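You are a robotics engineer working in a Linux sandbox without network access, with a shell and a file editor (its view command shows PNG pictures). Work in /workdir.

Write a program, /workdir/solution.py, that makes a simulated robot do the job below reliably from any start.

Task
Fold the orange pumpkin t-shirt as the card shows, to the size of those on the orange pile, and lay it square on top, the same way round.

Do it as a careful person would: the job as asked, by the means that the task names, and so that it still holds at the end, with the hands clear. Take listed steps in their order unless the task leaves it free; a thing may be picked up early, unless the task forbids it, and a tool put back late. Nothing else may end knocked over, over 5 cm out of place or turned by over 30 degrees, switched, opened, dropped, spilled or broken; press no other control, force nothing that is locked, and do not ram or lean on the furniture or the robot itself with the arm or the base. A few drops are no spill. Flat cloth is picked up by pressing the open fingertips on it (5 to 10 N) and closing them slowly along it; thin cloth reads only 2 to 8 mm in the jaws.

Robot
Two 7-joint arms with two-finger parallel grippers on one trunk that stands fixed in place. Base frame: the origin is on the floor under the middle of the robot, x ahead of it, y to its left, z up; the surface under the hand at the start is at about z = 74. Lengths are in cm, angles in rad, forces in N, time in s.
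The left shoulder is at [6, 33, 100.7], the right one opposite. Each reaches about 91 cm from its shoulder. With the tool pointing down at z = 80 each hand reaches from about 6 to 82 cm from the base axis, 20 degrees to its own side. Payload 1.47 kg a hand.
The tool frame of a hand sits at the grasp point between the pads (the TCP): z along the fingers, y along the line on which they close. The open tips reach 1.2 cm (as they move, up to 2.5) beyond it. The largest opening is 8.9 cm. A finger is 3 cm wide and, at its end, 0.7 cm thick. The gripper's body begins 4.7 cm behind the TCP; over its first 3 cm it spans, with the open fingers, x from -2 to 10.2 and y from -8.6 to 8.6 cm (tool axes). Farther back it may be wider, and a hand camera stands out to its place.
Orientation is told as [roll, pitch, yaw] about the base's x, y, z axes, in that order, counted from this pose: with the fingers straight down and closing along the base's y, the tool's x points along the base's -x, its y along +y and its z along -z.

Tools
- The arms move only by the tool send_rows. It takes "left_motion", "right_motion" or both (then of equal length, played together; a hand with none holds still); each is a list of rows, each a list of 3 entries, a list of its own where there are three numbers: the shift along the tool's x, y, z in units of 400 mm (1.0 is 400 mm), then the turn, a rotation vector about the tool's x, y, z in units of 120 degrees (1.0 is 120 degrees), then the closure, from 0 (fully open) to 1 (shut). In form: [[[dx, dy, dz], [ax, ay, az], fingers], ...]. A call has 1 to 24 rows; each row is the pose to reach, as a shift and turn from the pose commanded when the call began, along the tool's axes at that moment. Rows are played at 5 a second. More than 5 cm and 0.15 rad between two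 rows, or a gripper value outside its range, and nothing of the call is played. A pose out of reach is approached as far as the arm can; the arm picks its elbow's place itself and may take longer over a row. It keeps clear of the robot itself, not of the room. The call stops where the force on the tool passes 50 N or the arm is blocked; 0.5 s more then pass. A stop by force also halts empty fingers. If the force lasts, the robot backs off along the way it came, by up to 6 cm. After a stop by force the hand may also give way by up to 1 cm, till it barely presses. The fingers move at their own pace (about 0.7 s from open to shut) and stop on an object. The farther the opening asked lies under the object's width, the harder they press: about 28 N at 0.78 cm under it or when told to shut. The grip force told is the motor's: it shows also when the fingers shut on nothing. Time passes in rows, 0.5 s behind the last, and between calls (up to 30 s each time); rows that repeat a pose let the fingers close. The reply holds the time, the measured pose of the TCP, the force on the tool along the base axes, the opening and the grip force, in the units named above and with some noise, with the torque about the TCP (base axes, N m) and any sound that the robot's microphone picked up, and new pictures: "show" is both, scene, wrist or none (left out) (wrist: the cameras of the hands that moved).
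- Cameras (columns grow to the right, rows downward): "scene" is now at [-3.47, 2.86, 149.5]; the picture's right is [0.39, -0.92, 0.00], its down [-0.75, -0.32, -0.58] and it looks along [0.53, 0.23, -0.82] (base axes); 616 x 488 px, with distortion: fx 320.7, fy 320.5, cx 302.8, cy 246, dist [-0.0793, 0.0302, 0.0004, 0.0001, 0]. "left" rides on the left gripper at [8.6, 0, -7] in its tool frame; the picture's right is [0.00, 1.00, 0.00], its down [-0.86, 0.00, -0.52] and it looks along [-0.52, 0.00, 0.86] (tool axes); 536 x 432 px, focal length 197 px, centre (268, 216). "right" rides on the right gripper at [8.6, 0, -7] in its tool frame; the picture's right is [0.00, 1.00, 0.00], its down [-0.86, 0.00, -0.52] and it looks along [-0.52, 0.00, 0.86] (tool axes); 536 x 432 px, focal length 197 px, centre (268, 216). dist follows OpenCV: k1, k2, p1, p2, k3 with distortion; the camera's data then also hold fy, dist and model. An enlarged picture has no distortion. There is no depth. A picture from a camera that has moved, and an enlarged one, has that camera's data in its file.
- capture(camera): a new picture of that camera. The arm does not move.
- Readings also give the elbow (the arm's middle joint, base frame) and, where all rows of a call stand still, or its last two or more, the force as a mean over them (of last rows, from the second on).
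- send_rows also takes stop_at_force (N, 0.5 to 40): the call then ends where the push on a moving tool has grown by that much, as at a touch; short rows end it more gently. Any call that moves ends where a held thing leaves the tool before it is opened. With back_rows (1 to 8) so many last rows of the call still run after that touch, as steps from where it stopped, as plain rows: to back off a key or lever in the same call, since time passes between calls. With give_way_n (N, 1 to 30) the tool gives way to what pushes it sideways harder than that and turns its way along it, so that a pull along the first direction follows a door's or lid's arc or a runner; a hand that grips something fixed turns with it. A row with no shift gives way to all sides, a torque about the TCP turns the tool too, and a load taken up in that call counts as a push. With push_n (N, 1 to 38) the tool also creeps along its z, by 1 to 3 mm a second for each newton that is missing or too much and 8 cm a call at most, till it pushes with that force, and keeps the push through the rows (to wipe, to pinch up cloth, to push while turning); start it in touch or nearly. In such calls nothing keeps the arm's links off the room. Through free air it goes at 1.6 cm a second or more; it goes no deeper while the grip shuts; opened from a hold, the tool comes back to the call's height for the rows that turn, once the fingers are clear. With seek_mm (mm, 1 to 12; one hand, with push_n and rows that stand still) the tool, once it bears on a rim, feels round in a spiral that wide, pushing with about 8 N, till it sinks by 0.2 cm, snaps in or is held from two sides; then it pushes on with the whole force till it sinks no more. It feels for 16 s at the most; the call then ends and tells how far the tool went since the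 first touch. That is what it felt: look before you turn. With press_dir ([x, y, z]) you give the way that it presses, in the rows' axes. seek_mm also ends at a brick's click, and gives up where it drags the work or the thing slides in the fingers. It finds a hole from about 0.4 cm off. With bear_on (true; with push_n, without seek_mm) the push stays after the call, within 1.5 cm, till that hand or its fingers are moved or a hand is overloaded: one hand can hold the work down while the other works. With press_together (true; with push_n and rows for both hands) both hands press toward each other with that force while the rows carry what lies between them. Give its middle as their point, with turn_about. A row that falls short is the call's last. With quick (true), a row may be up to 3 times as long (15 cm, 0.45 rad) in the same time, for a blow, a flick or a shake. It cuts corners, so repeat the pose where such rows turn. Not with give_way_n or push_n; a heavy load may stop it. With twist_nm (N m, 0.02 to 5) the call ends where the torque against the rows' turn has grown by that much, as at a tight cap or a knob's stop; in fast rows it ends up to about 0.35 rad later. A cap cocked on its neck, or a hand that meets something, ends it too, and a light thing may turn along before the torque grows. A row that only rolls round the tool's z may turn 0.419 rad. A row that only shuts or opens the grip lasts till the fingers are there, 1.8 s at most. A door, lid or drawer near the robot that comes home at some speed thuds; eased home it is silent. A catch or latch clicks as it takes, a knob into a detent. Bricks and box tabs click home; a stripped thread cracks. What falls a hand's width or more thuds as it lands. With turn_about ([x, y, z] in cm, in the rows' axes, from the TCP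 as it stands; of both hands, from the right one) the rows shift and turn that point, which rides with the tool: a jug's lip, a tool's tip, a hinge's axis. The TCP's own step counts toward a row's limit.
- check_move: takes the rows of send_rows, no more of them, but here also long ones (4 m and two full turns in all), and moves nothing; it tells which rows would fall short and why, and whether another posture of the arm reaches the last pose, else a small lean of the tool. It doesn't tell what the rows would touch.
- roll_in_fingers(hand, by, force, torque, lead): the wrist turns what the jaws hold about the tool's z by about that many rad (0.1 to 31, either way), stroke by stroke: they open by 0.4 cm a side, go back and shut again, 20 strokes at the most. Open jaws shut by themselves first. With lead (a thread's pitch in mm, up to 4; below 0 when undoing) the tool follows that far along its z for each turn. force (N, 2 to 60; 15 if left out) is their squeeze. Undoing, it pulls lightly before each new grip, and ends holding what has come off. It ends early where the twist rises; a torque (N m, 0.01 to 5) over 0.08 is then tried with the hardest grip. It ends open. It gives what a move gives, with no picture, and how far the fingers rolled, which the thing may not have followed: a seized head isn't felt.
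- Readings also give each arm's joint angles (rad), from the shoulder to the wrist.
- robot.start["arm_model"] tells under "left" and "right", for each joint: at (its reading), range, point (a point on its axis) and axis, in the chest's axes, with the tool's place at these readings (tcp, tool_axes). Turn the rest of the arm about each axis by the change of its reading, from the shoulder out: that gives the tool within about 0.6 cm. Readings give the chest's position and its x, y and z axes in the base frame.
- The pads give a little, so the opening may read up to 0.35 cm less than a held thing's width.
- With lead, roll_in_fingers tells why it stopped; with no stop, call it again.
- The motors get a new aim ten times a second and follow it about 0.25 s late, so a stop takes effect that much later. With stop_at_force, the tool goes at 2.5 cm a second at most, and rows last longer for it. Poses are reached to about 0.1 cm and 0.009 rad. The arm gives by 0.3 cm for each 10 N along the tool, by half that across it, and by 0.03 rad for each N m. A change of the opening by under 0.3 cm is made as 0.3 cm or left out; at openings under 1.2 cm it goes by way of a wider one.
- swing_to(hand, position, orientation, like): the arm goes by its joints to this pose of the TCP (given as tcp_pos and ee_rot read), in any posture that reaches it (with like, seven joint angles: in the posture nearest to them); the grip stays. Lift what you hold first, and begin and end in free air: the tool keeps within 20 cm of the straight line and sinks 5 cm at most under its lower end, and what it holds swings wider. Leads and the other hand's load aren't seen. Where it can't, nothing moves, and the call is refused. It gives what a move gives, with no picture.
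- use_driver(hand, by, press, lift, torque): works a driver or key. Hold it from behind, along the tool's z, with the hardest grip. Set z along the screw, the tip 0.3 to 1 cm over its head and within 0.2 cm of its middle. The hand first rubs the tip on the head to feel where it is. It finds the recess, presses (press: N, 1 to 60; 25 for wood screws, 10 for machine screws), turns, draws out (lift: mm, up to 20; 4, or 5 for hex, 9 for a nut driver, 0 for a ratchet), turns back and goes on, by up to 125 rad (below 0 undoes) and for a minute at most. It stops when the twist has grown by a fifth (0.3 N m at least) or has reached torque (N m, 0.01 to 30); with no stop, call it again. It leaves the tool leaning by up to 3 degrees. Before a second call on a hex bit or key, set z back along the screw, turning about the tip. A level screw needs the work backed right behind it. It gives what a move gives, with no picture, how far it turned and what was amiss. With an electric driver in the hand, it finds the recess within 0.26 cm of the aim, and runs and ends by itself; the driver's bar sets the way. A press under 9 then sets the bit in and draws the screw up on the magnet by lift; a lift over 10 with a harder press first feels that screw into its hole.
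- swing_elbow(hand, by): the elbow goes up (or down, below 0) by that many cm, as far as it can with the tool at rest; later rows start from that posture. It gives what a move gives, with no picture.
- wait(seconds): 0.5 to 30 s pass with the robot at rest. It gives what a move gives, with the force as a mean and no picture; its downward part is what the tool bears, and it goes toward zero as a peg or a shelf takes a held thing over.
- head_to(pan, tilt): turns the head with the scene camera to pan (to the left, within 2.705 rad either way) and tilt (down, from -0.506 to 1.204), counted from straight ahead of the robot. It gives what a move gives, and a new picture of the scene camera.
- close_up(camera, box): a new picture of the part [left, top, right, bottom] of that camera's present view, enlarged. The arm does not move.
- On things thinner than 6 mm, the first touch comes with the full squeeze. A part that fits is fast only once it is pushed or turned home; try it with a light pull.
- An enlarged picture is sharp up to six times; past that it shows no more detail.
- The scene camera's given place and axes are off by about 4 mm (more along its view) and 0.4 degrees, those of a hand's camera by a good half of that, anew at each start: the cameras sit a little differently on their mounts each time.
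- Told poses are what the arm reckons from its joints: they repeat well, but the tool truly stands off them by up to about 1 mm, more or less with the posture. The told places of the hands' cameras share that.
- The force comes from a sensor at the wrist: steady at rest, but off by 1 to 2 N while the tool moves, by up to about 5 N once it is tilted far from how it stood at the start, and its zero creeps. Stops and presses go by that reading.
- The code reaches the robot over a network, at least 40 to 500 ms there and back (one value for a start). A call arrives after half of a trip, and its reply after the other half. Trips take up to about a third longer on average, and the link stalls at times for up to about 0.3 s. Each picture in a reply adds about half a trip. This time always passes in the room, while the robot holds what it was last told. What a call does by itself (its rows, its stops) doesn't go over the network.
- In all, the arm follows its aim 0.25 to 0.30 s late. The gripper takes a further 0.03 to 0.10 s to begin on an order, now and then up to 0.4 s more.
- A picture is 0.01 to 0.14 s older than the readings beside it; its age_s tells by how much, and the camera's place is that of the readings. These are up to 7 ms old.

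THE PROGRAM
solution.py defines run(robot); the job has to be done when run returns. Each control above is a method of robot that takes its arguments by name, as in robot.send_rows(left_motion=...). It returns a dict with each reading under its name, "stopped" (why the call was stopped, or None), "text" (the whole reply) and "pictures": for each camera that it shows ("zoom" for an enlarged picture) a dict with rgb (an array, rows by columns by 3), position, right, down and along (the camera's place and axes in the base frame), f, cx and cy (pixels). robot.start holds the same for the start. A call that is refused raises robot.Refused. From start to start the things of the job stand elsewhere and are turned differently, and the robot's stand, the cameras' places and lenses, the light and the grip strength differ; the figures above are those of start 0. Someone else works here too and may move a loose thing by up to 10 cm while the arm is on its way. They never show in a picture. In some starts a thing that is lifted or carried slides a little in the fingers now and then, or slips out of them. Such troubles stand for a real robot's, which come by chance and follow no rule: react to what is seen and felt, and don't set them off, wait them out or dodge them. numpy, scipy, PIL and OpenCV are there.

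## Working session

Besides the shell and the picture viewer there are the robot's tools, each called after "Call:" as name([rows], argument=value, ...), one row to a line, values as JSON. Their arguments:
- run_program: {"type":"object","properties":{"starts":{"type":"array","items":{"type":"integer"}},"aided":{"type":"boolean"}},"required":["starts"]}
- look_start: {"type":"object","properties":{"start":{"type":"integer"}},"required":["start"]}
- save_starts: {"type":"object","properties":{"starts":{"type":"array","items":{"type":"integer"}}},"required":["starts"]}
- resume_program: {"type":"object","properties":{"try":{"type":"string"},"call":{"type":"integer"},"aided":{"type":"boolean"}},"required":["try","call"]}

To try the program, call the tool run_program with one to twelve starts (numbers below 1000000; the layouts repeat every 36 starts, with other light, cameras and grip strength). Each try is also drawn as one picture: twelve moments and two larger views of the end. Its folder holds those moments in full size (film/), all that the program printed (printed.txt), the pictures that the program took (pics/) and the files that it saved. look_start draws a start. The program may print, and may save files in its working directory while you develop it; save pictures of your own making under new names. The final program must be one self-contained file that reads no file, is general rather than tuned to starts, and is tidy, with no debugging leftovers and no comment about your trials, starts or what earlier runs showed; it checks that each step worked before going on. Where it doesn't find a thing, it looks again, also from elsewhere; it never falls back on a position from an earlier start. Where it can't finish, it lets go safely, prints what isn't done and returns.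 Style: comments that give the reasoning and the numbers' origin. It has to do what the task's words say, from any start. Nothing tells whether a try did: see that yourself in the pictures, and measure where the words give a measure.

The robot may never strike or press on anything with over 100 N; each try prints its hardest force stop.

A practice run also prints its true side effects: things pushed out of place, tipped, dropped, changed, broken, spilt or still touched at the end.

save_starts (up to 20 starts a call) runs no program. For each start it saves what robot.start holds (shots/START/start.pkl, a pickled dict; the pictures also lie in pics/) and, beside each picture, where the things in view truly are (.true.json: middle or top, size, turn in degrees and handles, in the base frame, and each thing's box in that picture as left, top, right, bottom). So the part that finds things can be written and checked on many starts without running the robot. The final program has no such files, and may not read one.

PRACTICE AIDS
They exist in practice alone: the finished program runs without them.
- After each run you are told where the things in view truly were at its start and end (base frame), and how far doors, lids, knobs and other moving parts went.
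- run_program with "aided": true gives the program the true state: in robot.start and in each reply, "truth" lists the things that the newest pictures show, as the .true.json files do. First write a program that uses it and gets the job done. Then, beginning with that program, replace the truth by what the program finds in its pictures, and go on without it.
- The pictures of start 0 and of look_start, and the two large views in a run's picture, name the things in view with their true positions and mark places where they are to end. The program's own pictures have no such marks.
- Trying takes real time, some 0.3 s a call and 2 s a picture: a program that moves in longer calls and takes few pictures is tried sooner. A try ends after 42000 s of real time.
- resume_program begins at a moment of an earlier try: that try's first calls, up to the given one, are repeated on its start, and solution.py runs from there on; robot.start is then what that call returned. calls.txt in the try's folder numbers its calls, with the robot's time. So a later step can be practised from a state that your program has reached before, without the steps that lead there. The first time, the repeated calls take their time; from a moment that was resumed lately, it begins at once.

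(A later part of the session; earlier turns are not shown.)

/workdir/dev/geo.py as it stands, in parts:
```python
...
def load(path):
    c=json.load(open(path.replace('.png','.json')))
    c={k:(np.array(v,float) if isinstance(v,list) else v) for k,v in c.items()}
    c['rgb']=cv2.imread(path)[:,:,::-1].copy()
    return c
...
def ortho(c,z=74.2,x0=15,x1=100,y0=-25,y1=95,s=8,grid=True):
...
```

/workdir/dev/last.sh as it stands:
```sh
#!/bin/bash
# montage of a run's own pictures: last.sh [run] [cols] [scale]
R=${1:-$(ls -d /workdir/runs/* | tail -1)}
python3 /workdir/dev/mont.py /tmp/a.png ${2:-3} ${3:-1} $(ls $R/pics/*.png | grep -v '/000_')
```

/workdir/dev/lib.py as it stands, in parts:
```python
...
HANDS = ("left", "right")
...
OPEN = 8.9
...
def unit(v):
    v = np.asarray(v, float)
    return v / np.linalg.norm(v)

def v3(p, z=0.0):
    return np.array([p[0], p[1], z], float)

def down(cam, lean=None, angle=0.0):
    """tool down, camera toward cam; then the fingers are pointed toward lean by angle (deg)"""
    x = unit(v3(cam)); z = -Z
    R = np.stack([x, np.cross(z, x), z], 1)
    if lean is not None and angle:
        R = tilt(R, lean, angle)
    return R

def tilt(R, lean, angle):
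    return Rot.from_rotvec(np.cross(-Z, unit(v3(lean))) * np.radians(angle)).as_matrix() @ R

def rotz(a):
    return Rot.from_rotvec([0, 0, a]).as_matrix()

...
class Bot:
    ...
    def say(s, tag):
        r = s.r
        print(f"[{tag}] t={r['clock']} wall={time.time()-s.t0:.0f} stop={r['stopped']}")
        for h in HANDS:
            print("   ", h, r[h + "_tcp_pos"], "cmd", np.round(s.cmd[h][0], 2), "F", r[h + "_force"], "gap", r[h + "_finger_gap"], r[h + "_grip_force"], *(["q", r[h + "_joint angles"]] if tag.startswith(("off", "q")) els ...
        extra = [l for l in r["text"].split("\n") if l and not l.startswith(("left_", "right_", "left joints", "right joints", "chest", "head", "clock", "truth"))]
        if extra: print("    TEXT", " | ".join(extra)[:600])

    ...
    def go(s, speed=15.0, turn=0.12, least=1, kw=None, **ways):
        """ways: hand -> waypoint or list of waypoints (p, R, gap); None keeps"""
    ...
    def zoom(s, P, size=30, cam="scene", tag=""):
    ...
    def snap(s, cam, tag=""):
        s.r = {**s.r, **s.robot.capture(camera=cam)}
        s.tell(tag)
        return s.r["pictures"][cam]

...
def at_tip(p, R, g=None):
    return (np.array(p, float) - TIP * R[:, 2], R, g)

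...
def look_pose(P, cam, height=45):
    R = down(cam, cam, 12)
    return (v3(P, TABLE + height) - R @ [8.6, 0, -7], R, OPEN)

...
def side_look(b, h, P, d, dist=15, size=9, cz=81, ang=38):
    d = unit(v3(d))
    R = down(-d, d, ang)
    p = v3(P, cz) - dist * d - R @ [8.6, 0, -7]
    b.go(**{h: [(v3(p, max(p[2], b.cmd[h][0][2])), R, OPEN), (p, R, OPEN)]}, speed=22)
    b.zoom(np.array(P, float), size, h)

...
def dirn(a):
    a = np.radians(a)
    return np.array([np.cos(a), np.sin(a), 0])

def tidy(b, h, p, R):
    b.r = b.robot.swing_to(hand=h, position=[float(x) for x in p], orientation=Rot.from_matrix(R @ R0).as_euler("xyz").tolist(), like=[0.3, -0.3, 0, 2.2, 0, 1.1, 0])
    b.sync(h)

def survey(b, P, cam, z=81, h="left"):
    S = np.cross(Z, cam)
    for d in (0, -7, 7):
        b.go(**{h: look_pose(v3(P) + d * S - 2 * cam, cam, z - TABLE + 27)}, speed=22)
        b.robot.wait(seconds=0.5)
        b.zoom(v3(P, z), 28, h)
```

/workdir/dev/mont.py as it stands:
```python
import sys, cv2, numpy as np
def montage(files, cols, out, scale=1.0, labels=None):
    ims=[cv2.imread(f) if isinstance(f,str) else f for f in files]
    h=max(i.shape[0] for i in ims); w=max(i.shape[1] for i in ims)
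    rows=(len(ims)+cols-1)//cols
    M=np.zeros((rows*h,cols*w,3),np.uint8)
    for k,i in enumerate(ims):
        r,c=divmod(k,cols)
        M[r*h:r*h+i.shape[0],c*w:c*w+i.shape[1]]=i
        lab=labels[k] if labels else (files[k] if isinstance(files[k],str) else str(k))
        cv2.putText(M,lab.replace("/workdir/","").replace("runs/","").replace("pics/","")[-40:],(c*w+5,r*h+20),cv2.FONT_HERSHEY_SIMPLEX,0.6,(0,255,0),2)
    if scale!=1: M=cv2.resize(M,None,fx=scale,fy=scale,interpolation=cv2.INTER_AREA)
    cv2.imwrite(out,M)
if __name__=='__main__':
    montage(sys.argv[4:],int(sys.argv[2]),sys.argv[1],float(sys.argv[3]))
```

Call:
run_program(starts=[0], aided=true)

```text
start 0: the program ran to its end; ended at 44 s after 24 calls; force stops 0; side effects: none; picture: runs/022_start0/film.png
truly, at the start (base frame, cm): orange pumpkin t-shirt middle [53.3, 29.8, 74.2], its own corners (two of the hem, then the upper outer ends) [[32.2, 44.1, 74.2], [33.4, 14.0, 74.2], [64.2, 7.2, 74.3], [62.5, 53.2, 74.3]], the middle of its top edge [71.3, 30.5, 74.2], 100% lying open; fudge bar middle [44.5, -12.5, 75.1], turned -4.0 degrees; folded pumpkin t-shirt middle [45.6, 66.3, 77.0], turned -87.0 degrees; folded pumpkin t-shirt middle [45.2, 65.6, 75.0], turned -90.0 degrees; orange treat box left inner wall middle [45.0, -24.2, 74.1], turned to 0.0 degrees (shut 90.0, open 0.0)
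truly, at the end (base frame, cm): orange pumpkin t-shirt middle [53.3, 29.8, 74.2], its own corners (two of the hem, then the upper outer ends) [[32.2, 44.1, 74.2], [33.4, 14.0, 74.2], [64.2, 7.2, 74.3], [62.5, 53.2, 74.3]], the middle of its top edge [71.3, 30.5, 74.2], 100% lying open; folded pumpkin t-shirt middle [45.6, 68.2, 77.0], turned -87.0 degrees; folded pumpkin t-shirt middle [45.2, 67.5, 75.0], turned -90.0 degrees; fudge bar middle [44.5, -12.5, 75.1], turned -4.0 degrees; orange treat box left inner wall middle [45.0, -24.2, 74.1], turned to 0.0 degrees (shut 90.0, open 0.0)
truly, parts that move: orange treat box left inner wall turns from 90 (shut) to 0 (open) degrees: 0 at the start, 0 to 0 on the way, 0 at the end
0.0 23.0
    right [38.98, 3.84, 106.76] cmd [ 38.98   3.84 106.76] F [0.2, -0.1, 0.0] gap 8.89 0.1
    TEXT stopped in row 10 (left hand): the force on the tool changed by as much as was asked; the commanded pose now lies on the row's line, as far along as the tool got
[top 10.5 0] t=25.0 wall=23 stop=stopped in row 11 (left hand): the force on the tool changed by as much as was asked; the commanded pose now lies on the row's line, as far along as the tool got
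    left [56.09, 66.83, 80.42] cmd [56.09 66.83 80.42] F [-0.2, 0.2, 0.4] gap 0.0 22.8
    right [38.98, 3.84, 106.76] cmd [ 38.98   3.84 106.76] F [0.1, 0.0, -0.2] gap 8.89 0.0
    TEXT stopped in row 11 (left hand): the force on the tool changed by as much as was asked; the commanded pose now lies on the row's line, as far along as the tool got
[top -7 0] t=31.0 wall=29 stop=stopped in row 11 (left hand): the force on the tool changed by as much as was asked; the commanded pose now lies on the row's line, as far along as the tool got
    left [38.59, 66.08, 80.43] cmd [38.59 66.08 80.43] F [0.0, 0.2, 0.1] gap 0.0 22.5
    right [38.98, 3.84, 106.76] cmd [ 38.98   3.84 106.76] F [0.2, 0.0, -0.2] gap 8.89 0.0
    TEXT stopped in row 11 (left hand): the force on the tool changed by as much as was asked; the commanded pose now lies on the row's line, as far along as the tool got
[top 0 -7] t=36.5 wall=35 stop=stopped in row 10 (left hand): the force on the tool changed by as much as was asked; the commanded pose now lies on the row's line, as far along as the tool got
    left [45.95, 59.29, 80.48] cmd [45.95 59.29 80.48] F [-0.5, -0.1, 0.2] gap 0.0 22.9
    right [38.98, 3.84, 106.76] cmd [ 38.98   3.84 106.76] F [0.2, -0.2, -0.2] gap 8.89 0.0
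    TEXT stopped in row 10 (left hand): the force on the tool changed by as much as was asked; the commanded pose now lies on the row's line, as far along as the tool got
[top 0 7] t=42.4 wall=41 stop=stopped in row 12 (left hand): the force on the tool changed by as much as was asked; the commanded pose now lies on the row's line, as far along as the tool got
    left [45.25, 73.33, 80.24] cmd [45.25 73.33 80.24] F [-0.4, 0.1, 1.6] gap 0.0 21.9
    right [38.98, 3.83, 106.76] cmd [ 38.98   3.84 106.76] F [0.0, -0.2, 0.1] gap 8.89 0.1
    TEXT stopped in row 12 (left hand): the force on the tool changed by as much as was asked; the commanded pose now lies on the row's line, as far along as the tool got
[([45.6, 68.2, 77.0], -87.0), ([45.2, 67.5, 75.0], -90.0)]
```

```bash
cd /workdir && head -14 runs/022_start0/printed.txt | cut -c1-200; python3 - <<'EOF'
import json,glob
for s in range(20):
    T={}
    for f in glob.glob(f'shots/{s}/pics/*.true.json'):
        d=json.load(open(f))
        for k,v in d.items():
            if isinstance(v,list):
                for t in v:
                    if isinstance(t,dict):
                        n=t['name']+(str(round(t['centre'][2])) if 'folded' in t['name'] else '')
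                        T[n]=t
    g=lambda n:(T[n]['centre'][:2],T[n].get('yaw')) if n in T else None
    print(s,'top',g('folded pumpkin t-shirt77'),'low',g('folded pumpkin t-shirt75'),'fudge',g('fudge bar'),'card',g('folding card'),T.get('folding card',{}).get('size'),'shirt',T['orange pumpkin t-shirt']['centre'][:2],[c[:2] for c in T['orange pumpkin t-shirt']['own_corners']][::3],[n for n in T if 'folded' in n])
EOF
```

```text
[side] t=7.9 wall=6 stop=None
    left [46.03, 57.81, 77.58] cmd [46.04 57.81 77.52] F [0.0, 0.1, 0.1] gap 0.0 22.9
    right [38.98, 3.84, 106.76] cmd [ 38.98   3.84 106.76] F [0.1, -0.3, 0.0] gap 8.89 0.2
    truth  [53.3, 29.8, 74.2] 74.9 [[32.2, 44.1, 74.2], [33.4, 14.0, 74.2], [64.2, 7.2, 74.3], [62.5, 53.2, 74.3]] [71.3, 30.5, 74.2] 1.0
[([45.2, 67.5, 75.0], -90.0), ([45.6, 68.2, 77.0], -87.0)]
[top 0 0] t=14.4 wall=12 stop=stopped in row 10 (left hand): the force on the tool changed by as much as was asked; the commanded pose now lies on the row's line, as far along as the tool got
    left [45.63, 66.28, 80.48] cmd [45.63 66.28 80.48] F [-0.2, 0.2, -0.2] gap 0.0 22.9
    right [38.98, 3.84, 106.76] cmd [ 38.98   3.84 106.76] F [-0.1, -0.3, 0.0] gap 8.89 0.1
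    TEXT stopped in row 10 (left hand): the force on the tool changed by as much as was asked; the commanded pose now lies on the row's line, as far along as the tool got
[top 8 0] t=19.7 wall=18 stop=stopped in row 10 (left hand): the force on the tool changed by as much as was asked; the commanded pose now lies on the row's line, as far along as the tool got
    left [53.62, 66.66, 80.47] cmd [53.62 66.66 80.47] F [-0.1, 0.3, 0.1] gap 0.0 23.0
    right [38.98, 3.84, 106.76] cmd [ 38.98   3.84 106.76] F [0.2, -0.1, 0.0] gap 8.89 0.1
    TEXT stopped in row 10 (left hand): the force on the tool changed by as much as was asked; the commanded pose now lies on the row's line, as far along as the tool got
[top 10.5 0] t=25.0 wall=23 stop=stopped in row 11 (left hand): the force on the tool changed by as much as was asked; the commanded pose now lies on the row's line, as far along as the tool got
0 top ([45.6, 66.3], -87.0) low ([45.2, 65.6], -90.0) fudge ([44.5, -12.5], -4.0) card None None shirt [53.3, 29.8] [[32.2, 44.1], [62.5, 53.2]] ['folded pumpkin t-shirt77', 'folded pumpkin t-shirt75']
1 top ([51.5, 70.1], -90.0) low ([51.0, 69.3], -93.0) fudge ([49.5, -7.5], -4.0) card None None shirt [60.7, 35.1] [[39.4, 49.0], [69.5, 58.7]] ['folded pumpkin t-shirt77', 'folded pumpkin t-shirt75']
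2 top ([45.6, 65.4], -99.0) low ([44.8, 64.7], -102.0) fudge ([44.5, -12.5], -4.0) card None None shirt [51.3, 28.9] [[30.1, 43.0], [60.3, 52.4]] ['folded pumpkin t-shirt77', 'folded pumpkin t-shirt75']
3 top ([46.4, 70.5], -74.0) low ([46.0, 70.0], -76.0) fudge ([44.5, -7.5], -4.0) card None None shirt [53.9, 34.5] [[31.7, 47.0], [61.2, 58.5]] ['folded pumpkin t-shirt77', 'folded pumpkin t-shirt75']
4 top ([49.5, 63.9], -91.0) low ([48.9, 63.2], -94.0) fudge ([49.5, -12.5], -4.0) card None None shirt [57.8, 29.9] [[36.1, 43.2], [65.9, 53.7]] ['folded pumpkin t-shirt77', 'folded pumpkin t-shirt75']
5 top ([49.9, 76.4], -88.0) low ([49.4, 75.7], -90.0) fudge ([44.5, -2.5], -4.0) card None None shirt [54.1, 39.8] [[33.0, 54.0], [63.2, 63.2]] ['folded pumpkin t-shirt77', 'folded pumpkin t-shirt75']
6 top ([55.0, 67.0], -89.0) low ([54.5, 66.3], -92.0) fudge ([49.5, -12.5], -4.0) card None None shirt [58.3, 29.5] [[37.2, 43.7], [67.4, 52.9]] ['folded pumpkin t-shirt77', 'folded pumpkin t-shirt75']
7 top ([46.0, 68.9], -86.0) low ([45.6, 68.2], -89.0) fudge ([44.5, -7.5], -4.0) card None None shirt [53.4, 32.7] [[30.9, 44.5], [59.9, 56.9]] ['folded pumpkin t-shirt77', 'folded pumpkin t-shirt75']
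8 top ([46.0, 66.8], -82.0) low ([45.5, 66.3], -85.0) fudge ([39.5, -12.5], -4.0) card None None shirt [49.1, 28.4] [[27.7, 42.2], [57.8, 52.0]] ['folded pumpkin t-shirt77', 'folded pumpkin t-shirt75']
9 top ([49.9, 72.5], -86.0) low ([49.5, 71.8], -89.0) fudge ([44.5, -7.5], -4.0) card None None shirt [53.4, 29.9] [[32.2, 43.9], [62.3, 53.4]] ['folded pumpkin t-shirt77', 'folded pumpkin t-shirt75']
10 top ([42.5, 75.5], -100.0) low ([41.7, 74.9], -103.0) fudge ([39.5, -2.5], -4.0) card None None shirt [49.6, 37.8] [[27.4, 50.3], [56.8, 61.9]] ['folded pumpkin t-shirt77', 'folded pumpkin t-shirt75']
11 top ([52.0, 72.2], -89.0) low ([51.5, 71.5], -92.0) fudge ([44.5, -7.5], -4.0) card None None shirt [51.7, 33.4] [[30.5, 47.5], [60.6, 56.9]] ['folded pumpkin t-shirt77', 'folded pumpkin t-shirt75']
12 top ([45.8, 77.0], -89.0) low ([45.3, 76.3], -92.0) fudge ([44.5, -2.5], -4.0) card None None shirt [53.5, 38.7] [[31.9, 52.2], [61.8, 62.4]] ['folded pumpkin t-shirt77', 'folded pumpkin t-shirt75']
13 top ([51.7, 65.4], -97.0) low ([50.9, 64.8], -99.0) fudge ([49.5, -12.5], -4.0) card None None shirt [56.3, 29.9] [[35.0, 43.8], [65.1, 53.4]] ['folded pumpkin t-shirt77', 'folded pumpkin t-shirt75']
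14 top ([45.8, 66.2], -86.0) low ([45.3, 65.5], -88.0) fudge ([44.5, -12.5], -4.0) card None None shirt [52.4, 28.5] [[30.6, 41.6], [60.3, 52.4]] ['folded pumpkin t-shirt77', 'folded pumpkin t-shirt75']
15 top ([50.4, 67.4], -89.0) low ([49.9, 66.7], -92.0) fudge ([44.5, -12.5], -4.0) card None None shirt [55.6, 30.1] [[34.6, 44.5], [64.9, 53.4]] ['folded pumpkin t-shirt77', 'folded pumpkin t-shirt75']
16 top ([47.2, 64.8], -94.0) low ([46.5, 64.1], -97.0) fudge ([44.5, -12.5], -4.0) card None None shirt [55.1, 26.1] [[34.0, 40.3], [64.2, 49.5]] ['folded pumpkin t-shirt77', 'folded pumpkin t-shirt75']
17 top ([40.9, 64.5], -85.0) low ([40.4, 63.9], -88.0) fudge ([39.5, -12.5], -4.0) card None None shirt [47.2, 30.2] [[26.1, 44.4], [56.4, 53.6]] ['folded pumpkin t-shirt77', 'folded pumpkin t-shirt75']
18 top ([48.5, 65.8], -83.0) low ([48.0, 65.3], -86.0) fudge ([44.5, -12.5], -4.0) card None None shirt [53.3, 26.6] [[30.9, 38.6], [60.1, 50.8]] ['folded pumpkin t-shirt77', 'folded pumpkin t-shirt75']
19 top ([64.1, 68.0], -87.0) low ([63.6, 67.3], -90.0) fudge ([49.5, -12.5], -4.0) card None None shirt [58.0, 26.2] [[36.8, 40.3], [67.0, 49.7]] ['folded pumpkin t-shirt77', 'folded pumpkin t-shirt75']
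```

```bash
cd /workdir && cat >> dev/lib.py <<'EOF'

def slide(b, h, p, R, q, turn, z, force=4, gap=OPEN, speed=6):
    b.go(**{h: [(v3(p, z + 6), R, gap), (v3(p, z), R, gap)]}, speed=20)
    b.go(**{h: (None, None, None)}, least=6, kw=dict(push_n=force))
    b.say("slide pressed")
    b.go(**{h: (v3(q, b.cmd[h][0][2]), rotz(turn) @ R, None)}, speed=speed, turn=0.1, kw=dict(push_n=force))
    b.say("slid")
    b.go(**{h: (b.cmd[h][0] + 9 * Z, None, None)}, speed=15)

def piles(b):
    print([(t["centre"], t["yaw"]) for t in b.r.get("truth", []) if t["name"].startswith("folded")])
EOF
cat > dev/e4.py <<'EOF'

def run(robot):
    b = Bot(robot)
    U = unit(v3([6.0, 15.5])); N = np.cross(Z, U)
    c = v3([48.3, 14.8])
    tidy(b, "left", v3(c, 92), down(-N))
    slide(b, "left", c, down(-N), [43, 3], np.radians(180 - 68.8), 76.5)
    b.go(left=look_pose([43, 3], dirn(90), 30), speed=24); b.snap("left")
    slide(b, "left", [45.6, 66.3], down(dirn(3)), [43, 26], np.radians(-3), 79.7, force=3, speed=10)
    b.go(left=look_pose([43, 14], dirn(0), 36), speed=24); b.snap("left"); piles(b)
    b.zoom([43, 14, 76], 45)
EOF
cat dev/lib.py dev/e4.py > solution.py
```

```text
(no output)
```

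Call:
resume_program(try="018_start0", call=85, aided=true)

```text
start 0: the program ran to its end; ended at 163 s after 15 calls; force stops 0; side effects: costume pile was pushed out of place; picture: runs/023_start0/film.png
truly, at the start (base frame, cm): orange pumpkin t-shirt middle [53.3, 29.8, 74.2], its own corners (two of the hem, then the upper outer ends) [[32.2, 44.1, 74.2], [33.4, 14.0, 74.2], [64.2, 7.2, 74.3], [62.5, 53.2, 74.3]], the middle of its top edge [71.3, 30.5, 74.2], 100% lying open; fudge bar middle [44.5, -12.5, 75.1], turned -4.0 degrees; folded pumpkin t-shirt middle [45.6, 66.3, 77.0], turned -87.0 degrees; folded pumpkin t-shirt middle [45.2, 65.6, 75.0], turned -90.0 degrees; orange treat box left inner wall middle [45.0, -24.2, 74.1], turned to 0.0 degrees (shut 90.0, open 0.0)
truly, at the end (base frame, cm): orange pumpkin t-shirt middle [43.8, 2.8, 75.2], its own corners (two of the hem, then the upper outer ends) [[34.3, 7.3, 74.8], [34.6, -1.7, 75.9], [41.2, 7.7, 74.9], [43.4, 1.3, 75.6]], the middle of its top edge [33.7, 3.3, 74.2], 28% lying open; orange treat box left inner wall middle [45.0, -24.2, 74.1], turned to 0.0 degrees (shut 90.0, open 0.0); orange treat box left wall top middle [45.0, -26.9, 74.1], turned to 0.0 degrees (shut 90.0, open 0.0); orange treat box left front ear middle [37.4, -30.2, 74.1], turned to -0.0 degrees (shut 90.0, open 0.0); orange treat box left outer wall middle [45.0, -29.7, 74.1], turned to -0.0 degrees (shut 90.0, open 0.0); fudge bar middle [44.5, -12.5, 75.1], turned -4.0 degrees; orange treat box left back ear middle [52.6, -30.2, 74.1], turned to 0.0 degrees (shut 90.0, open 0.0); orange treat box front wall middle [37.3, -41.0, 74.1], turned to 0.0 degrees (shut 90.0,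 open 0.0); orange treat box middle [45.0, -41.0, 74.1], turned -90.0 degrees; folded pumpkin t-shirt middle [43.2, 26.8, 77.0], turned -90.0 degrees; orange treat box back wall middle [52.7, -41.0, 74.1], turned to -0.0 degrees (shut 90.0, open 0.0); folded pumpkin t-shirt middle [42.7, 26.2, 75.0], turned -93.0 degrees; orange treat box left lid wing middle [60.4, -31.5, 74.1], turned to 0.0 degrees (shut 90.0, open 0.0); orange treat box lid middle [60.2, -41.0, 74.1], turned to -0.0 degrees (shut 90.0, open 0.0); orange treat box right front ear middle [37.4, -51.8, 74.1], turned to -0.0 degrees (shut 90.0, open 0.0); orange treat box right outer wall middle [45.0, -52.3, 74.1], turned to -0.0 degrees (shut 90.0, open 0.0)
truly, parts that move: orange treat box left inner wall turns from 90 (shut) to 0 (open) degrees: 0 at the start, 0 to 0 on the way, 0 at the end; orange treat box left wall top turns from 90 (shut) to 0 (open) degrees: 0 at the start, 0 to 0 on the way, 0 at the end; orange treat box left front ear turns from 90 (shut) to 0 (open) degrees: -0 at the start, -0 to -0 on the way, -0 at the end; orange treat box left outer wall turns from 90 (shut) to 0 (open) degrees: -0 at the start, -0 to -0 on the way, -0 at the end; orange treat box left back ear turns from 90 (shut) to 0 (open) degrees: 0 at the start, 0 to 0 on the way, 0 at the end; orange treat box front wall turns from 90 (shut) to 0 (open) degrees: 0 at the start, 0 to 0 on the way, 0 at the end; orange treat box back wall turns from 90 (shut) to 0 (open) degrees: -0 at the start, -0 to -0 on the way, -0 at the end; orange treat box left lid wing turns from 90 (shut) to 0 (open) degrees: 0 at the start, 0 to 0 on the way, 0 at the end
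[slide pressed] t=140.8 wall=26 stop=None
    left [48.33, 14.84, 76.05] cmd [48.33 14.84 76.05] F [-0.7, 0.6, 3.1] gap 8.89 1.2
    right [40.07, -25.25, 95.18] cmd [ 40.1  -25.16  95.18] F [0.1, -0.3, -0.1] gap 3.04 0.0
[slid] t=145.6 wall=83 stop=None
    left [43.05, 3.02, 75.98] cmd [43.05  3.02 75.98] F [1.1, 0.7, 4.4] gap 8.91 2.1
    right [40.07, -25.25, 95.18] cmd [ 40.1  -25.16  95.18] F [0.3, 0.0, 0.0] gap 3.04 0.0
    truth  [43.8, 2.8, 75.2] 79.2 [[34.3, 7.3, 74.8], [34.6, -1.7, 75.9], [41.2, 7.7, 74.9], [43.4, 1.3, 75.6]] [33.7, 3.3, 74.2] 0.28
[slide pressed] t=154.8 wall=102 stop=None
    left [45.4, 66.3, 78.99] cmd [45.4  66.3  78.99] F [-0.6, 0.1, 2.7] gap 8.89 0.7
    right [40.08, -25.25, 95.18] cmd [ 40.1  -25.16  95.18] F [0.2, -0.1, 0.2] gap 3.04 0.0
[slid] t=159.7 wall=111 stop=None
    left [42.89, 26.0, 78.94] cmd [42.89 26.   78.94] F [-0.5, 1.3, 2.1] gap 8.89 0.7
    right [40.08, -25.24, 95.18] cmd [ 40.1  -25.16  95.18] F [0.1, 0.1, 0.2] gap 3.04 0.1
[([43.2, 26.8, 77.0], -90.0), ([42.7, 26.2, 75.0], -93.0)]
```

```bash
cd /workdir && dev/last.sh "" 2 1; tail -4 $(ls -d runs/* | tail -1)/calls.txt
```

```text
97 162.7 s send_rows
98 162.8 s capture
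99 163.0 s capture
100 163.2 s close_up
```

View /tmp/a.png

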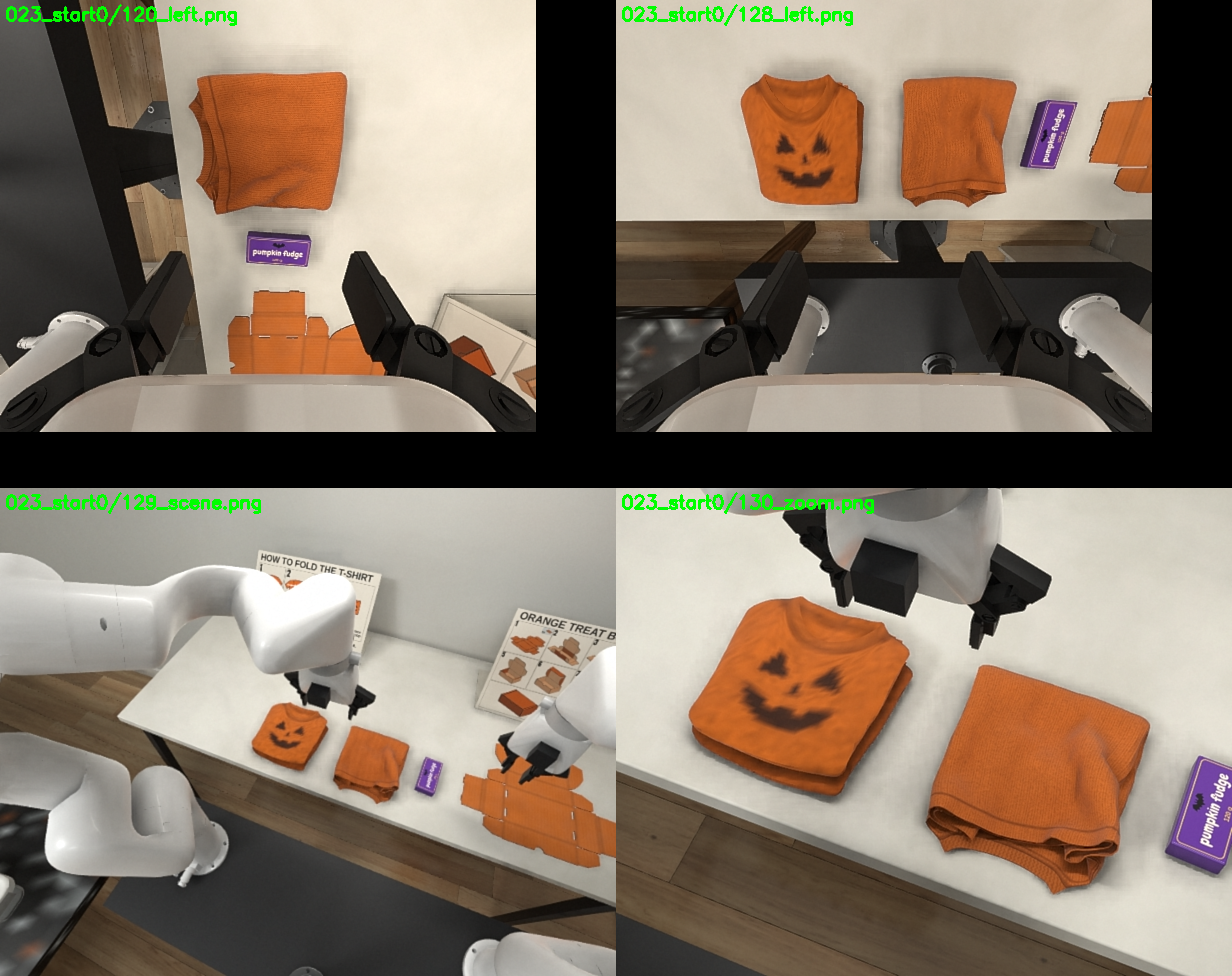

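```bash
cd /workdir && python3 - <<'EOF'
import sys
sys.path.insert(0,'dev')
from geo import *; from mont import montage
c=load('runs/023_start0/pics/128_left.png')
montage([ortho(c,z,28,60,-15,40,16) for z in (75.7,77.8)],2,'/tmp/b.png')
EOF
```

```text
(no output)
```

View /tmp/b.png

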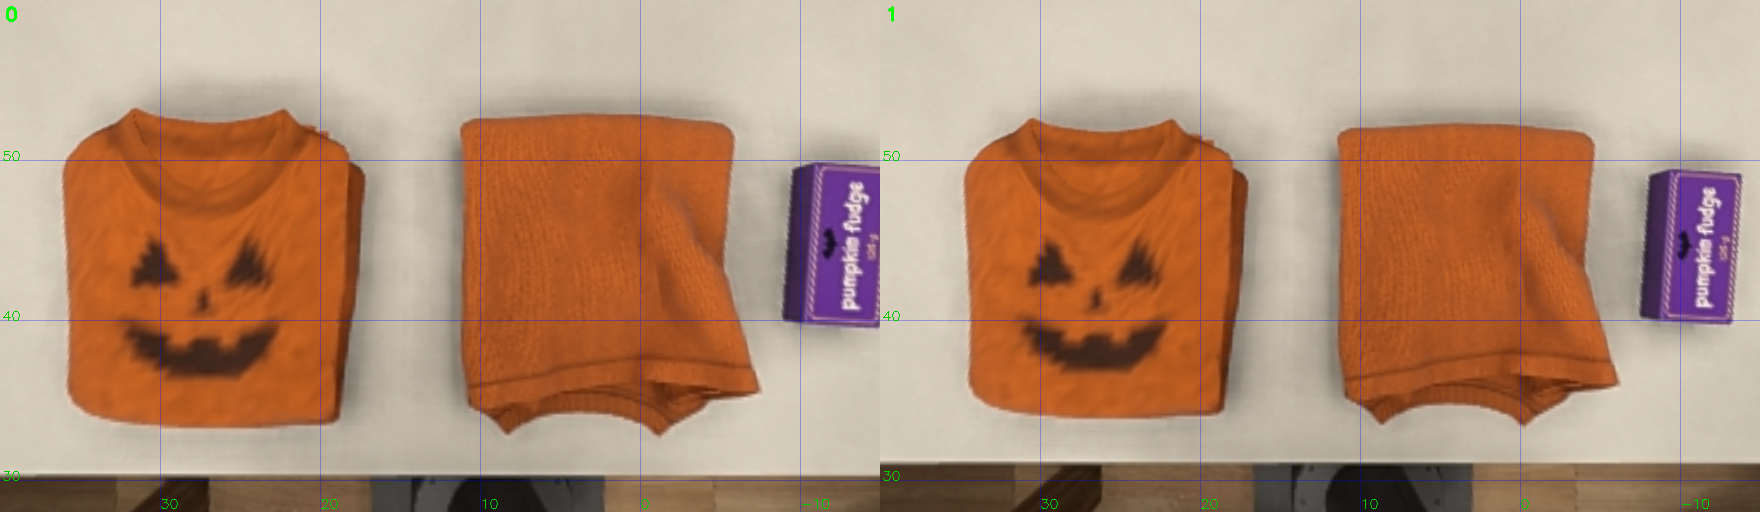

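```bash
cd /workdir && cat > dev/e4.py <<'EOF'

def run(robot):
    b = Bot(robot)
    A = dirn(0); B = dirn(90)
    sg = dict(left=1, right=-1)
    def both(x, y, z, g, lean=0, w=6.0):
        return {h: at_tip(np.array([x, y, z]) + sg[h] * w * B, tilt(down(sg[h] * B, -sg[h] * B, 4), A, lean), g) for h in HANDS}
    def seq(L):
        return {h: [x[h] for x in L] for h in HANDS}
    def see(y=26, z=84, x=45):
        b.zoom([x, y, z], 32)
    b.go(**seq([both(51.6, 2.7, 95, 4, w=16), both(51.6, 2.7, 82, 4), both(51.6, 2.7, 75.2, 4)]), speed=20)
    b.go(**{h: (None, None, None) for h in HANDS}, least=5, kw=dict(push_n=7))
    b.say("pressed")
    b.go(**{h: (b.cmd[h][0] - 1.2 * A, None, 0) for h in HANDS}, least=8, kw=dict(push_n=7))
    b.say("closed")
    arc = lambda a: both(50.4 - 12 * (1 - np.cos(np.radians(a))), 2.7, 74.7 + 16 * np.sin(np.radians(a)), 0)
    b.go(**seq([arc(a) for a in (10, 20, 35, 50, 70, 90)] + [both(38, 2.7, 99, 0, 5)]), speed=10)
    see(3, 88, 38)
    b.go(**seq([both(53, 26.5, 99, 0, 22)]), speed=12)
    b.say("q over"); see(26, 88, 52); b.snap("right"); b.snap("left")
    W = [both(43.2 + a, 26.5, 78 + z, 0, t) for a, z, t in ((9.5, 18, 22), (6, 16.5, 25), (2, 14.5, 30), (-2, 11, 35), (-5, 7, 40), (-6.7, 3.5, 45), (-7.3, 1.6, 50))]
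    for i, j in ((0, 3), (3, 5), (5, 7)):
        b.go(**seq(W[i:j]), speed=8); b.snap("right")
    b.say("q laid")
    up = {h: unit(Z - b.cmd[h][1][:, 2] * b.cmd[h][1][2, 2]) for h in HANDS}
    b.go(**{h: (b.cmd[h][0] + 0.9 * up[h], None, 3) for h in HANDS}, least=3)
    b.go(**{h: [(b.cmd[h][0] - 5 * A, None, None), (b.cmd[h][0] - 6 * A + 8 * Z, None, None)] for h in HANDS}, speed=8)
    b.go(right=([40, -20, 95], down(A), 3), left=([38, 36, 98], down(B), 3), speed=24)
    survey(b, [43.2, 26.5], B)
    side_look(b, "right", [43.2, 26.5, 80], dirn(90), dist=42, size=24, cz=92, ang=42)
    b.zoom([43.2, 26.5, 80], 28)
EOF
cat dev/lib.py dev/e4.py > solution.py
```

```text
(no output)
```

Call:
resume_program(try="023_start0", call=97, aided=true)

```text
start 0: the program ran to its end; ended at 205 s after 31 calls; force stops 0; side effects: costume pile was pushed out of place; picture: runs/024_start0/film.png
truly, at the start (base frame, cm): orange pumpkin t-shirt middle [53.3, 29.8, 74.2], its own corners (two of the hem, then the upper outer ends) [[32.2, 44.1, 74.2], [33.4, 14.0, 74.2], [64.2, 7.2, 74.3], [62.5, 53.2, 74.3]], the middle of its top edge [71.3, 30.5, 74.2], 100% lying open; fudge bar middle [44.5, -12.5, 75.1], turned -4.0 degrees; folded pumpkin t-shirt middle [45.6, 66.3, 77.0], turned -87.0 degrees; folded pumpkin t-shirt middle [45.2, 65.6, 75.0], turned -90.0 degrees; orange treat box left inner wall middle [45.0, -24.2, 74.1], turned to 0.0 degrees (shut 90.0, open 0.0)
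truly, at the end (base frame, cm): orange pumpkin t-shirt middle [43.2, 26.8, 79.7], its own corners (two of the hem, then the upper outer ends) [[50.5, 35.3, 78.0], [48.4, 20.9, 78.5], [45.5, 30.1, 78.6], [46.9, 24.8, 79.4]], the middle of its top edge [54.0, 26.8, 76.4], 30% lying open; folded pumpkin t-shirt middle [43.2, 26.8, 77.0], turned -90.0 degrees; folded pumpkin t-shirt middle [42.7, 26.2, 75.0], turned -93.0 degrees; fudge bar middle [44.5, -12.5, 75.1], turned -4.0 degrees; orange treat box left inner wall middle [45.0, -24.2, 74.1], turned to 0.0 degrees (shut 90.0, open 0.0); orange treat box left wall top middle [45.0, -26.9, 74.1], turned to 0.0 degrees (shut 90.0, open 0.0); orange treat box left outer wall middle [45.0, -29.7, 74.1], turned to -0.0 degrees (shut 90.0, open 0.0); orange treat box left front ear middle [37.4, -30.2, 74.1], turned to -0.0 degrees (shut 90.0, open 0.0); orange treat box left back ear middle [52.6, -30.2, 74.1], turned to 0.0 degrees (shut 90.0, open 0.0); orange treat box left lid wing middle [60.4, -31.5, 74.1], turned to 0.0 degrees (shut 90.0, open 0.0); orange treat box middle [45.0, -41.0, 74.1], turned -90.0 degrees; orange treat box front wall middle [37.3, -41.0, 74.1], turned to 0.0 degrees (shut 90.0, open 0.0); orange treat box back wall middle [52.7, -41.0, 74.1], turned to -0.0 degrees (shut 90.0, open 0.0); orange treat box lid middle [60.2, -41.0, 74.1], turned to -0.0 degrees (shut 90.0, open 0.0)
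truly, parts that move: orange treat box left inner wall turns from 90 (shut) to 0 (open) degrees: 0 at the start, 0 to 0 on the way, 0 at the end; orange treat box left wall top turns from 90 (shut) to 0 (open) degrees: 0 at the start, 0 to 0 on the way, 0 at the end; orange treat box left front ear turns from 90 (shut) to 0 (open) degrees: -0 at the start, -0 to -0 on the way, -0 at the end; orange treat box left outer wall turns from 90 (shut) to 0 (open) degrees: -0 at the start, -0 to -0 on the way, -0 at the end; orange treat box left back ear turns from 90 (shut) to 0 (open) degrees: 0 at the start, 0 to 0 on the way, 0 at the end; orange treat box front wall turns from 90 (shut) to 0 (open) degrees: 0 at the start, 0 to 0 on the way, 0 at the end; orange treat box back wall turns from 90 (shut) to 0 (open) degrees: -0 at the start, -0 to -0 on the way, -0 at the end; orange treat box left lid wing turns from 90 (shut) to 0 (open) degrees: 0 at the start, 0 to 0 on the way, 0 at the end
m and 0.0 rad)
[off right] t=193.3 wall=316 stop=None
    left [35.48, 32.99, 86.13] cmd [35.22 32.68 84.77] F [0.1, 0.6, 0.4] gap 2.97 0.1 q [0.185, -0.735, -0.864, 3.149, -1.716, 0.086, 2.566]
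    right [34.5, 14.88, 85.0] cmd [ 40. -20.  95.] F [0.3, -0.4, 0.2] gap 2.99 0.0 q [2.302, 0.709, -1.162, 2.251, 0.094, 0.229, 2.587]
    TEXT left hand out of reach, approached as far as the arm can: row 2 (row 2: joint 4 at its end (1 is at the shoulder); short by 0.5 cm and 0.017 rad)
[off left] t=193.3 wall=316 stop=None
    left [35.48, 32.99, 86.13] cmd [38. 36. 98.] F [0.1, 0.6, 0.4] gap 2.97 0.1 q [0.185, -0.735, -0.864, 3.149, -1.716, 0.086, 2.566]
    right [34.5, 14.88, 85.0] cmd [34.5  14.88 85.  ] F [0.3, -0.4, 0.2] gap 2.99 0.0 q [2.302, 0.709, -1.162, 2.251, 0.094, 0.229, 2.587]
    TEXT left hand out of reach, approached as far as the arm can: row 2 (row 2: joint 4 at its end (1 is at the shoulder); short by 0.5 cm and 0.017 rad)
[off left] t=194.7 wall=319 stop=None
    left [35.48, 32.99, 86.13] cmd [43.2  17.54 99.36] F [-0.4, 0.4, 0.4] gap 3.87 0.1 q [0.185, -0.735, -0.864, 3.149, -1.716, 0.086, 2.566]
    right [34.5, 14.89, 85.0] cmd [34.5  14.88 85.  ] F [0.2, -0.4, 0.3] gap 2.99 0.0 q [2.302, 0.709, -1.162, 2.251, 0.094, 0.229, 2.587]
    TEXT left hand out of reach, approached as far as the arm can: row 1 (row 1: the arm would meet the robot's body; short by 3.1 cm and 0.105 rad)
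    truth  [43.2, 26.8, 79.7] 82.9 [[50.5, 35.3, 78.0], [48.4, 20.9, 78.5], [45.5, 30.1, 78.6], [46.9, 24.8, 79.4]] [54.0, 26.8, 76.4] 0.3
[off left] t=197.3 wall=323 stop=None
    left [35.48, 32.99, 86.13] cmd [50.2  17.54 99.36] F [0.0, 0.4, 0.3] gap 8.84 0.0 q [0.185, -0.735, -0.864, 3.149, -1.716, 0.086, 2.566]
    right [34.5, 14.88, 85.0] cmd [34.5  14.88 85.  ] F [0.3, -0.4, 0.3] gap 2.99 0.1 q [2.302, 0.709, -1.162, 2.251, 0.094, 0.229, 2.587]
    TEXT left hand out of reach, approached as far as the arm can: row 1 (row 1: the arm would meet the robot's body; short by 3.6 cm and 0.105 rad)
[off left] t=199.5 wall=325 stop=None
    left [35.48, 32.99, 86.13] cmd [36.2  17.54 99.36] F [0.1, 0.4, 0.1] gap 8.84 0.0 q [0.185, -0.735, -0.864, 3.149, -1.716, 0.086, 2.566]
    right [34.5, 14.89, 85.0] cmd [34.5  14.88 85.  ] F [0.1, -0.3, 0.2] gap 2.99 0.1 q [2.302, 0.709, -1.162, 2.251, 0.094, 0.229, 2.587]
    TEXT left hand out of reach, approached as far as the arm can: row 1 (row 1: joint 4 at its end (1 is at the shoulder); short by 2.9 cm and 0.105 rad)
```

```bash
cd /workdir && dev/last.sh "" 4 .75; cat $(ls -d runs/* | tail -1)/calls.txt | tail -32
```

```text
97 162.7 s send_rows
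98 167.7 s send_rows
99 169.3 s send_rows
100 171.6 s send_rows
101 176.8 s send_rows
102 176.9 s capture
103 177.1 s close_up
104 180.2 s send_rows
105 180.4 s close_up
106 180.6 s capture
107 180.8 s capture
108 183.9 s send_rows
109 184.0 s capture
110 187.0 s send_rows
111 187.1 s capture
112 188.4 s send_rows
113 188.6 s capture
114 189.9 s send_rows
115 191.5 s send_rows
116 193.3 s send_rows
117 194.7 s send_rows
118 195.8 s wait
119 195.9 s close_up
120 197.3 s send_rows
121 198.5 s wait
122 198.6 s close_up
123 199.5 s send_rows
124 200.7 s wait
125 200.8 s close_up
126 204.3 s send_rows
127 204.4 s close_up
128 204.6 s close_up
```

View /tmp/a.png

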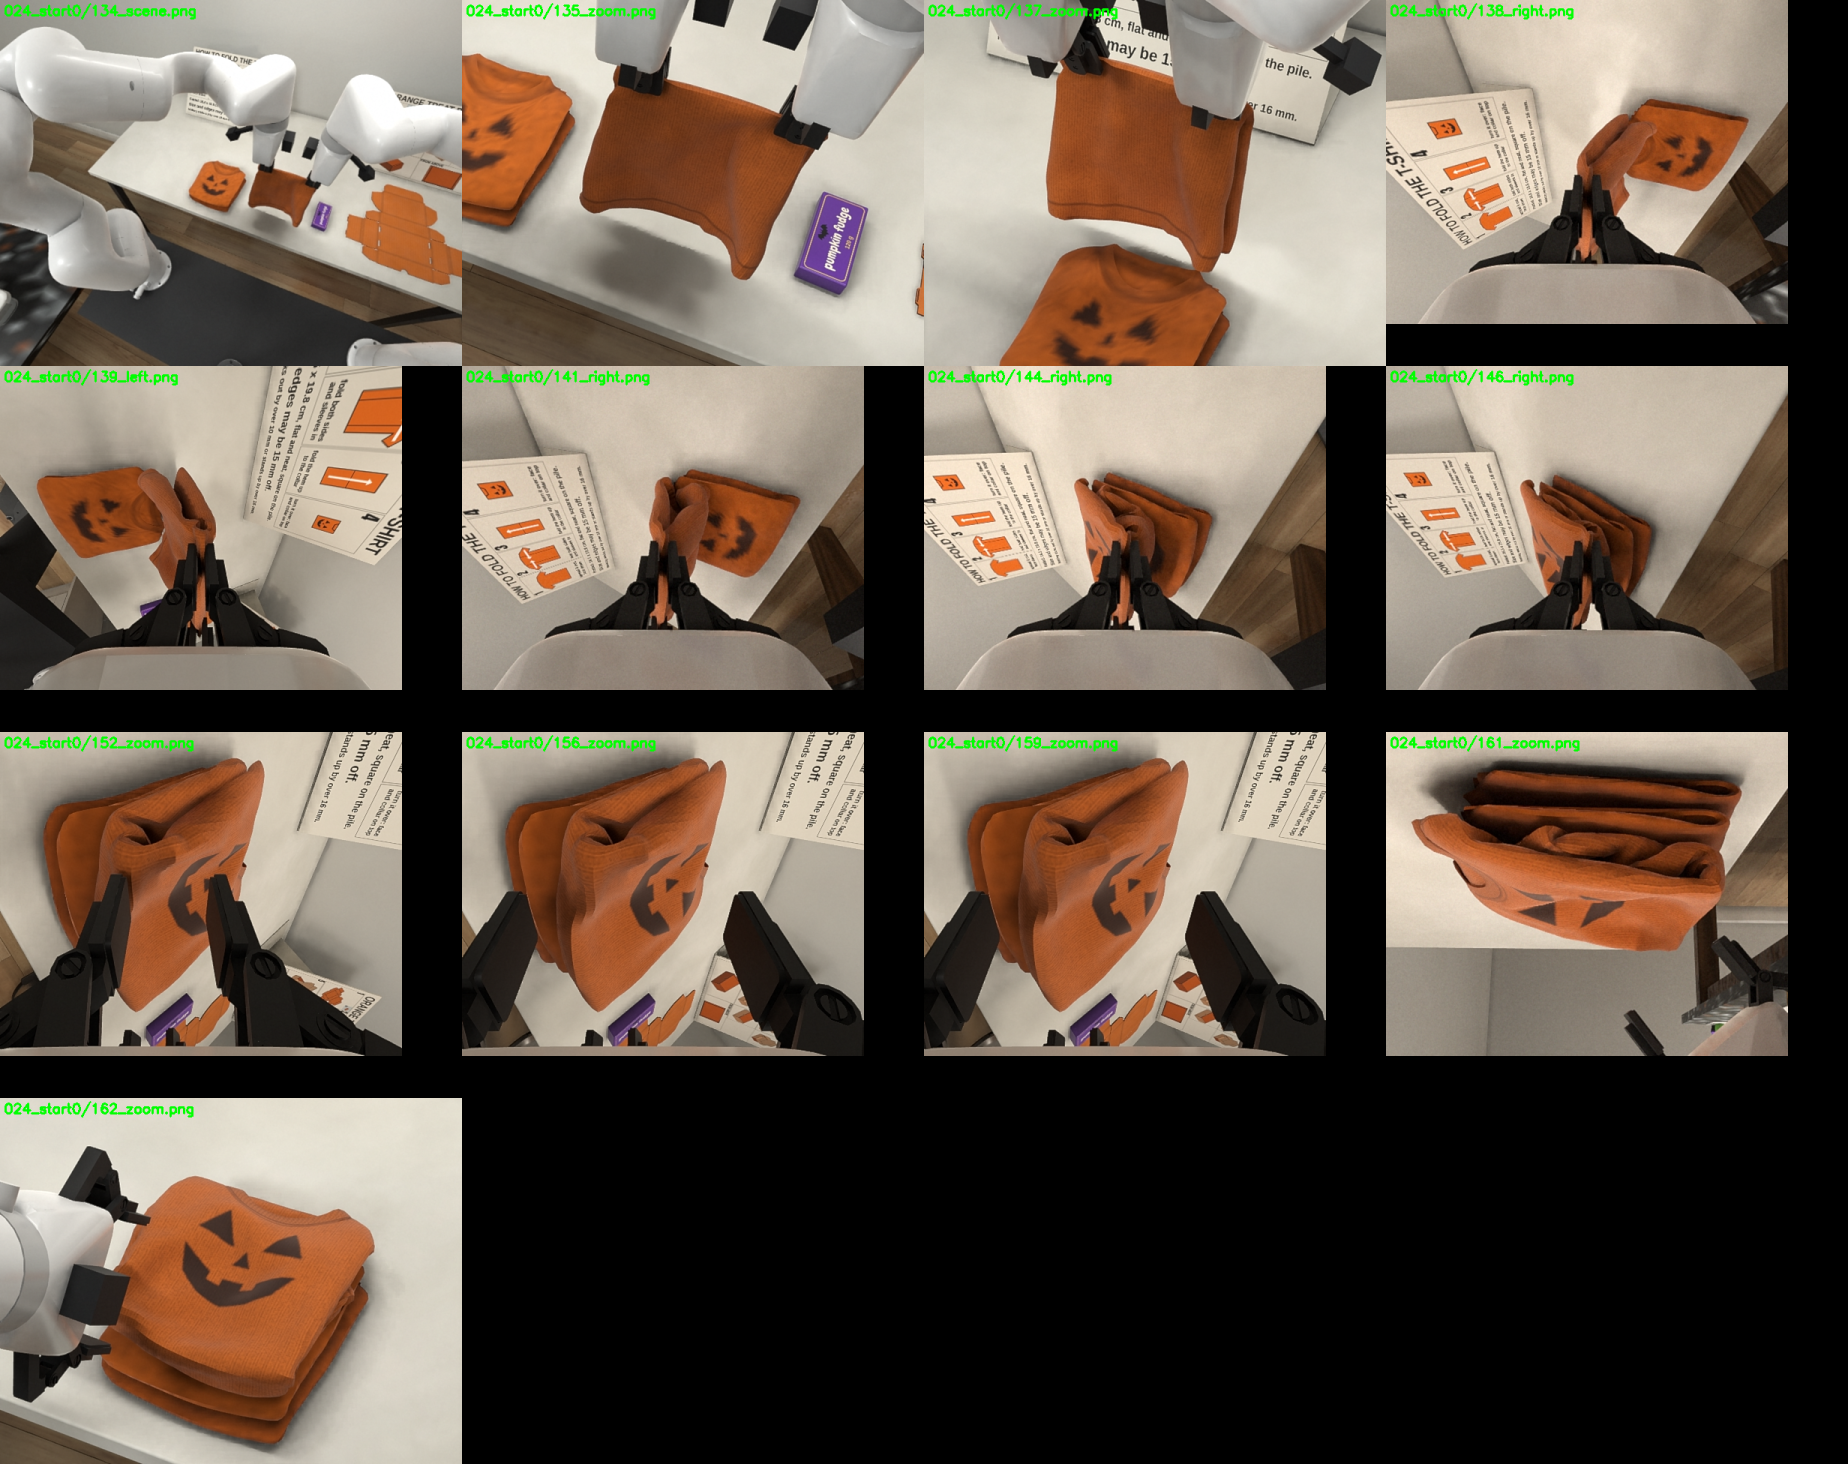

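```bash
cd /workdir && cat > dev/e4.py <<'EOF'

def run(robot):
    b = Bot(robot)
    O = v3([42.3, -2.5]); U = unit(v3([54.1, 32.6]) - O); N = np.cross(Z, U)
    tidy(b, "left", O + 10 * U + 95 * Z, down(U))
    side_look(b, "right", O + 75 * Z, U, dist=30, size=17, cz=83, ang=42)
    for u in (1.5, 4.3, 7.1):
        p = O + u * U + 7.6 * N
        b.go(left=[at_tip(p + 78 * Z, down(U), 0), at_tip(p + 74.7 * Z, down(U), 0)])
        b.go(left=(None, None, None), least=6, kw=dict(push_n=20))
        b.say("press")
        if u < 2: b.zoom(O + 75 * Z, 17, "right")
        b.go(left=at_tip(p + 78 * Z, down(U), 0))
        b.zoom(O + 75 * Z, 17, "right")
    robot.wait(seconds=3); b.zoom(O + 75 * Z, 17, "right")
EOF
cat dev/lib.py dev/e4.py > solution.py
```

```text
(no output)
```

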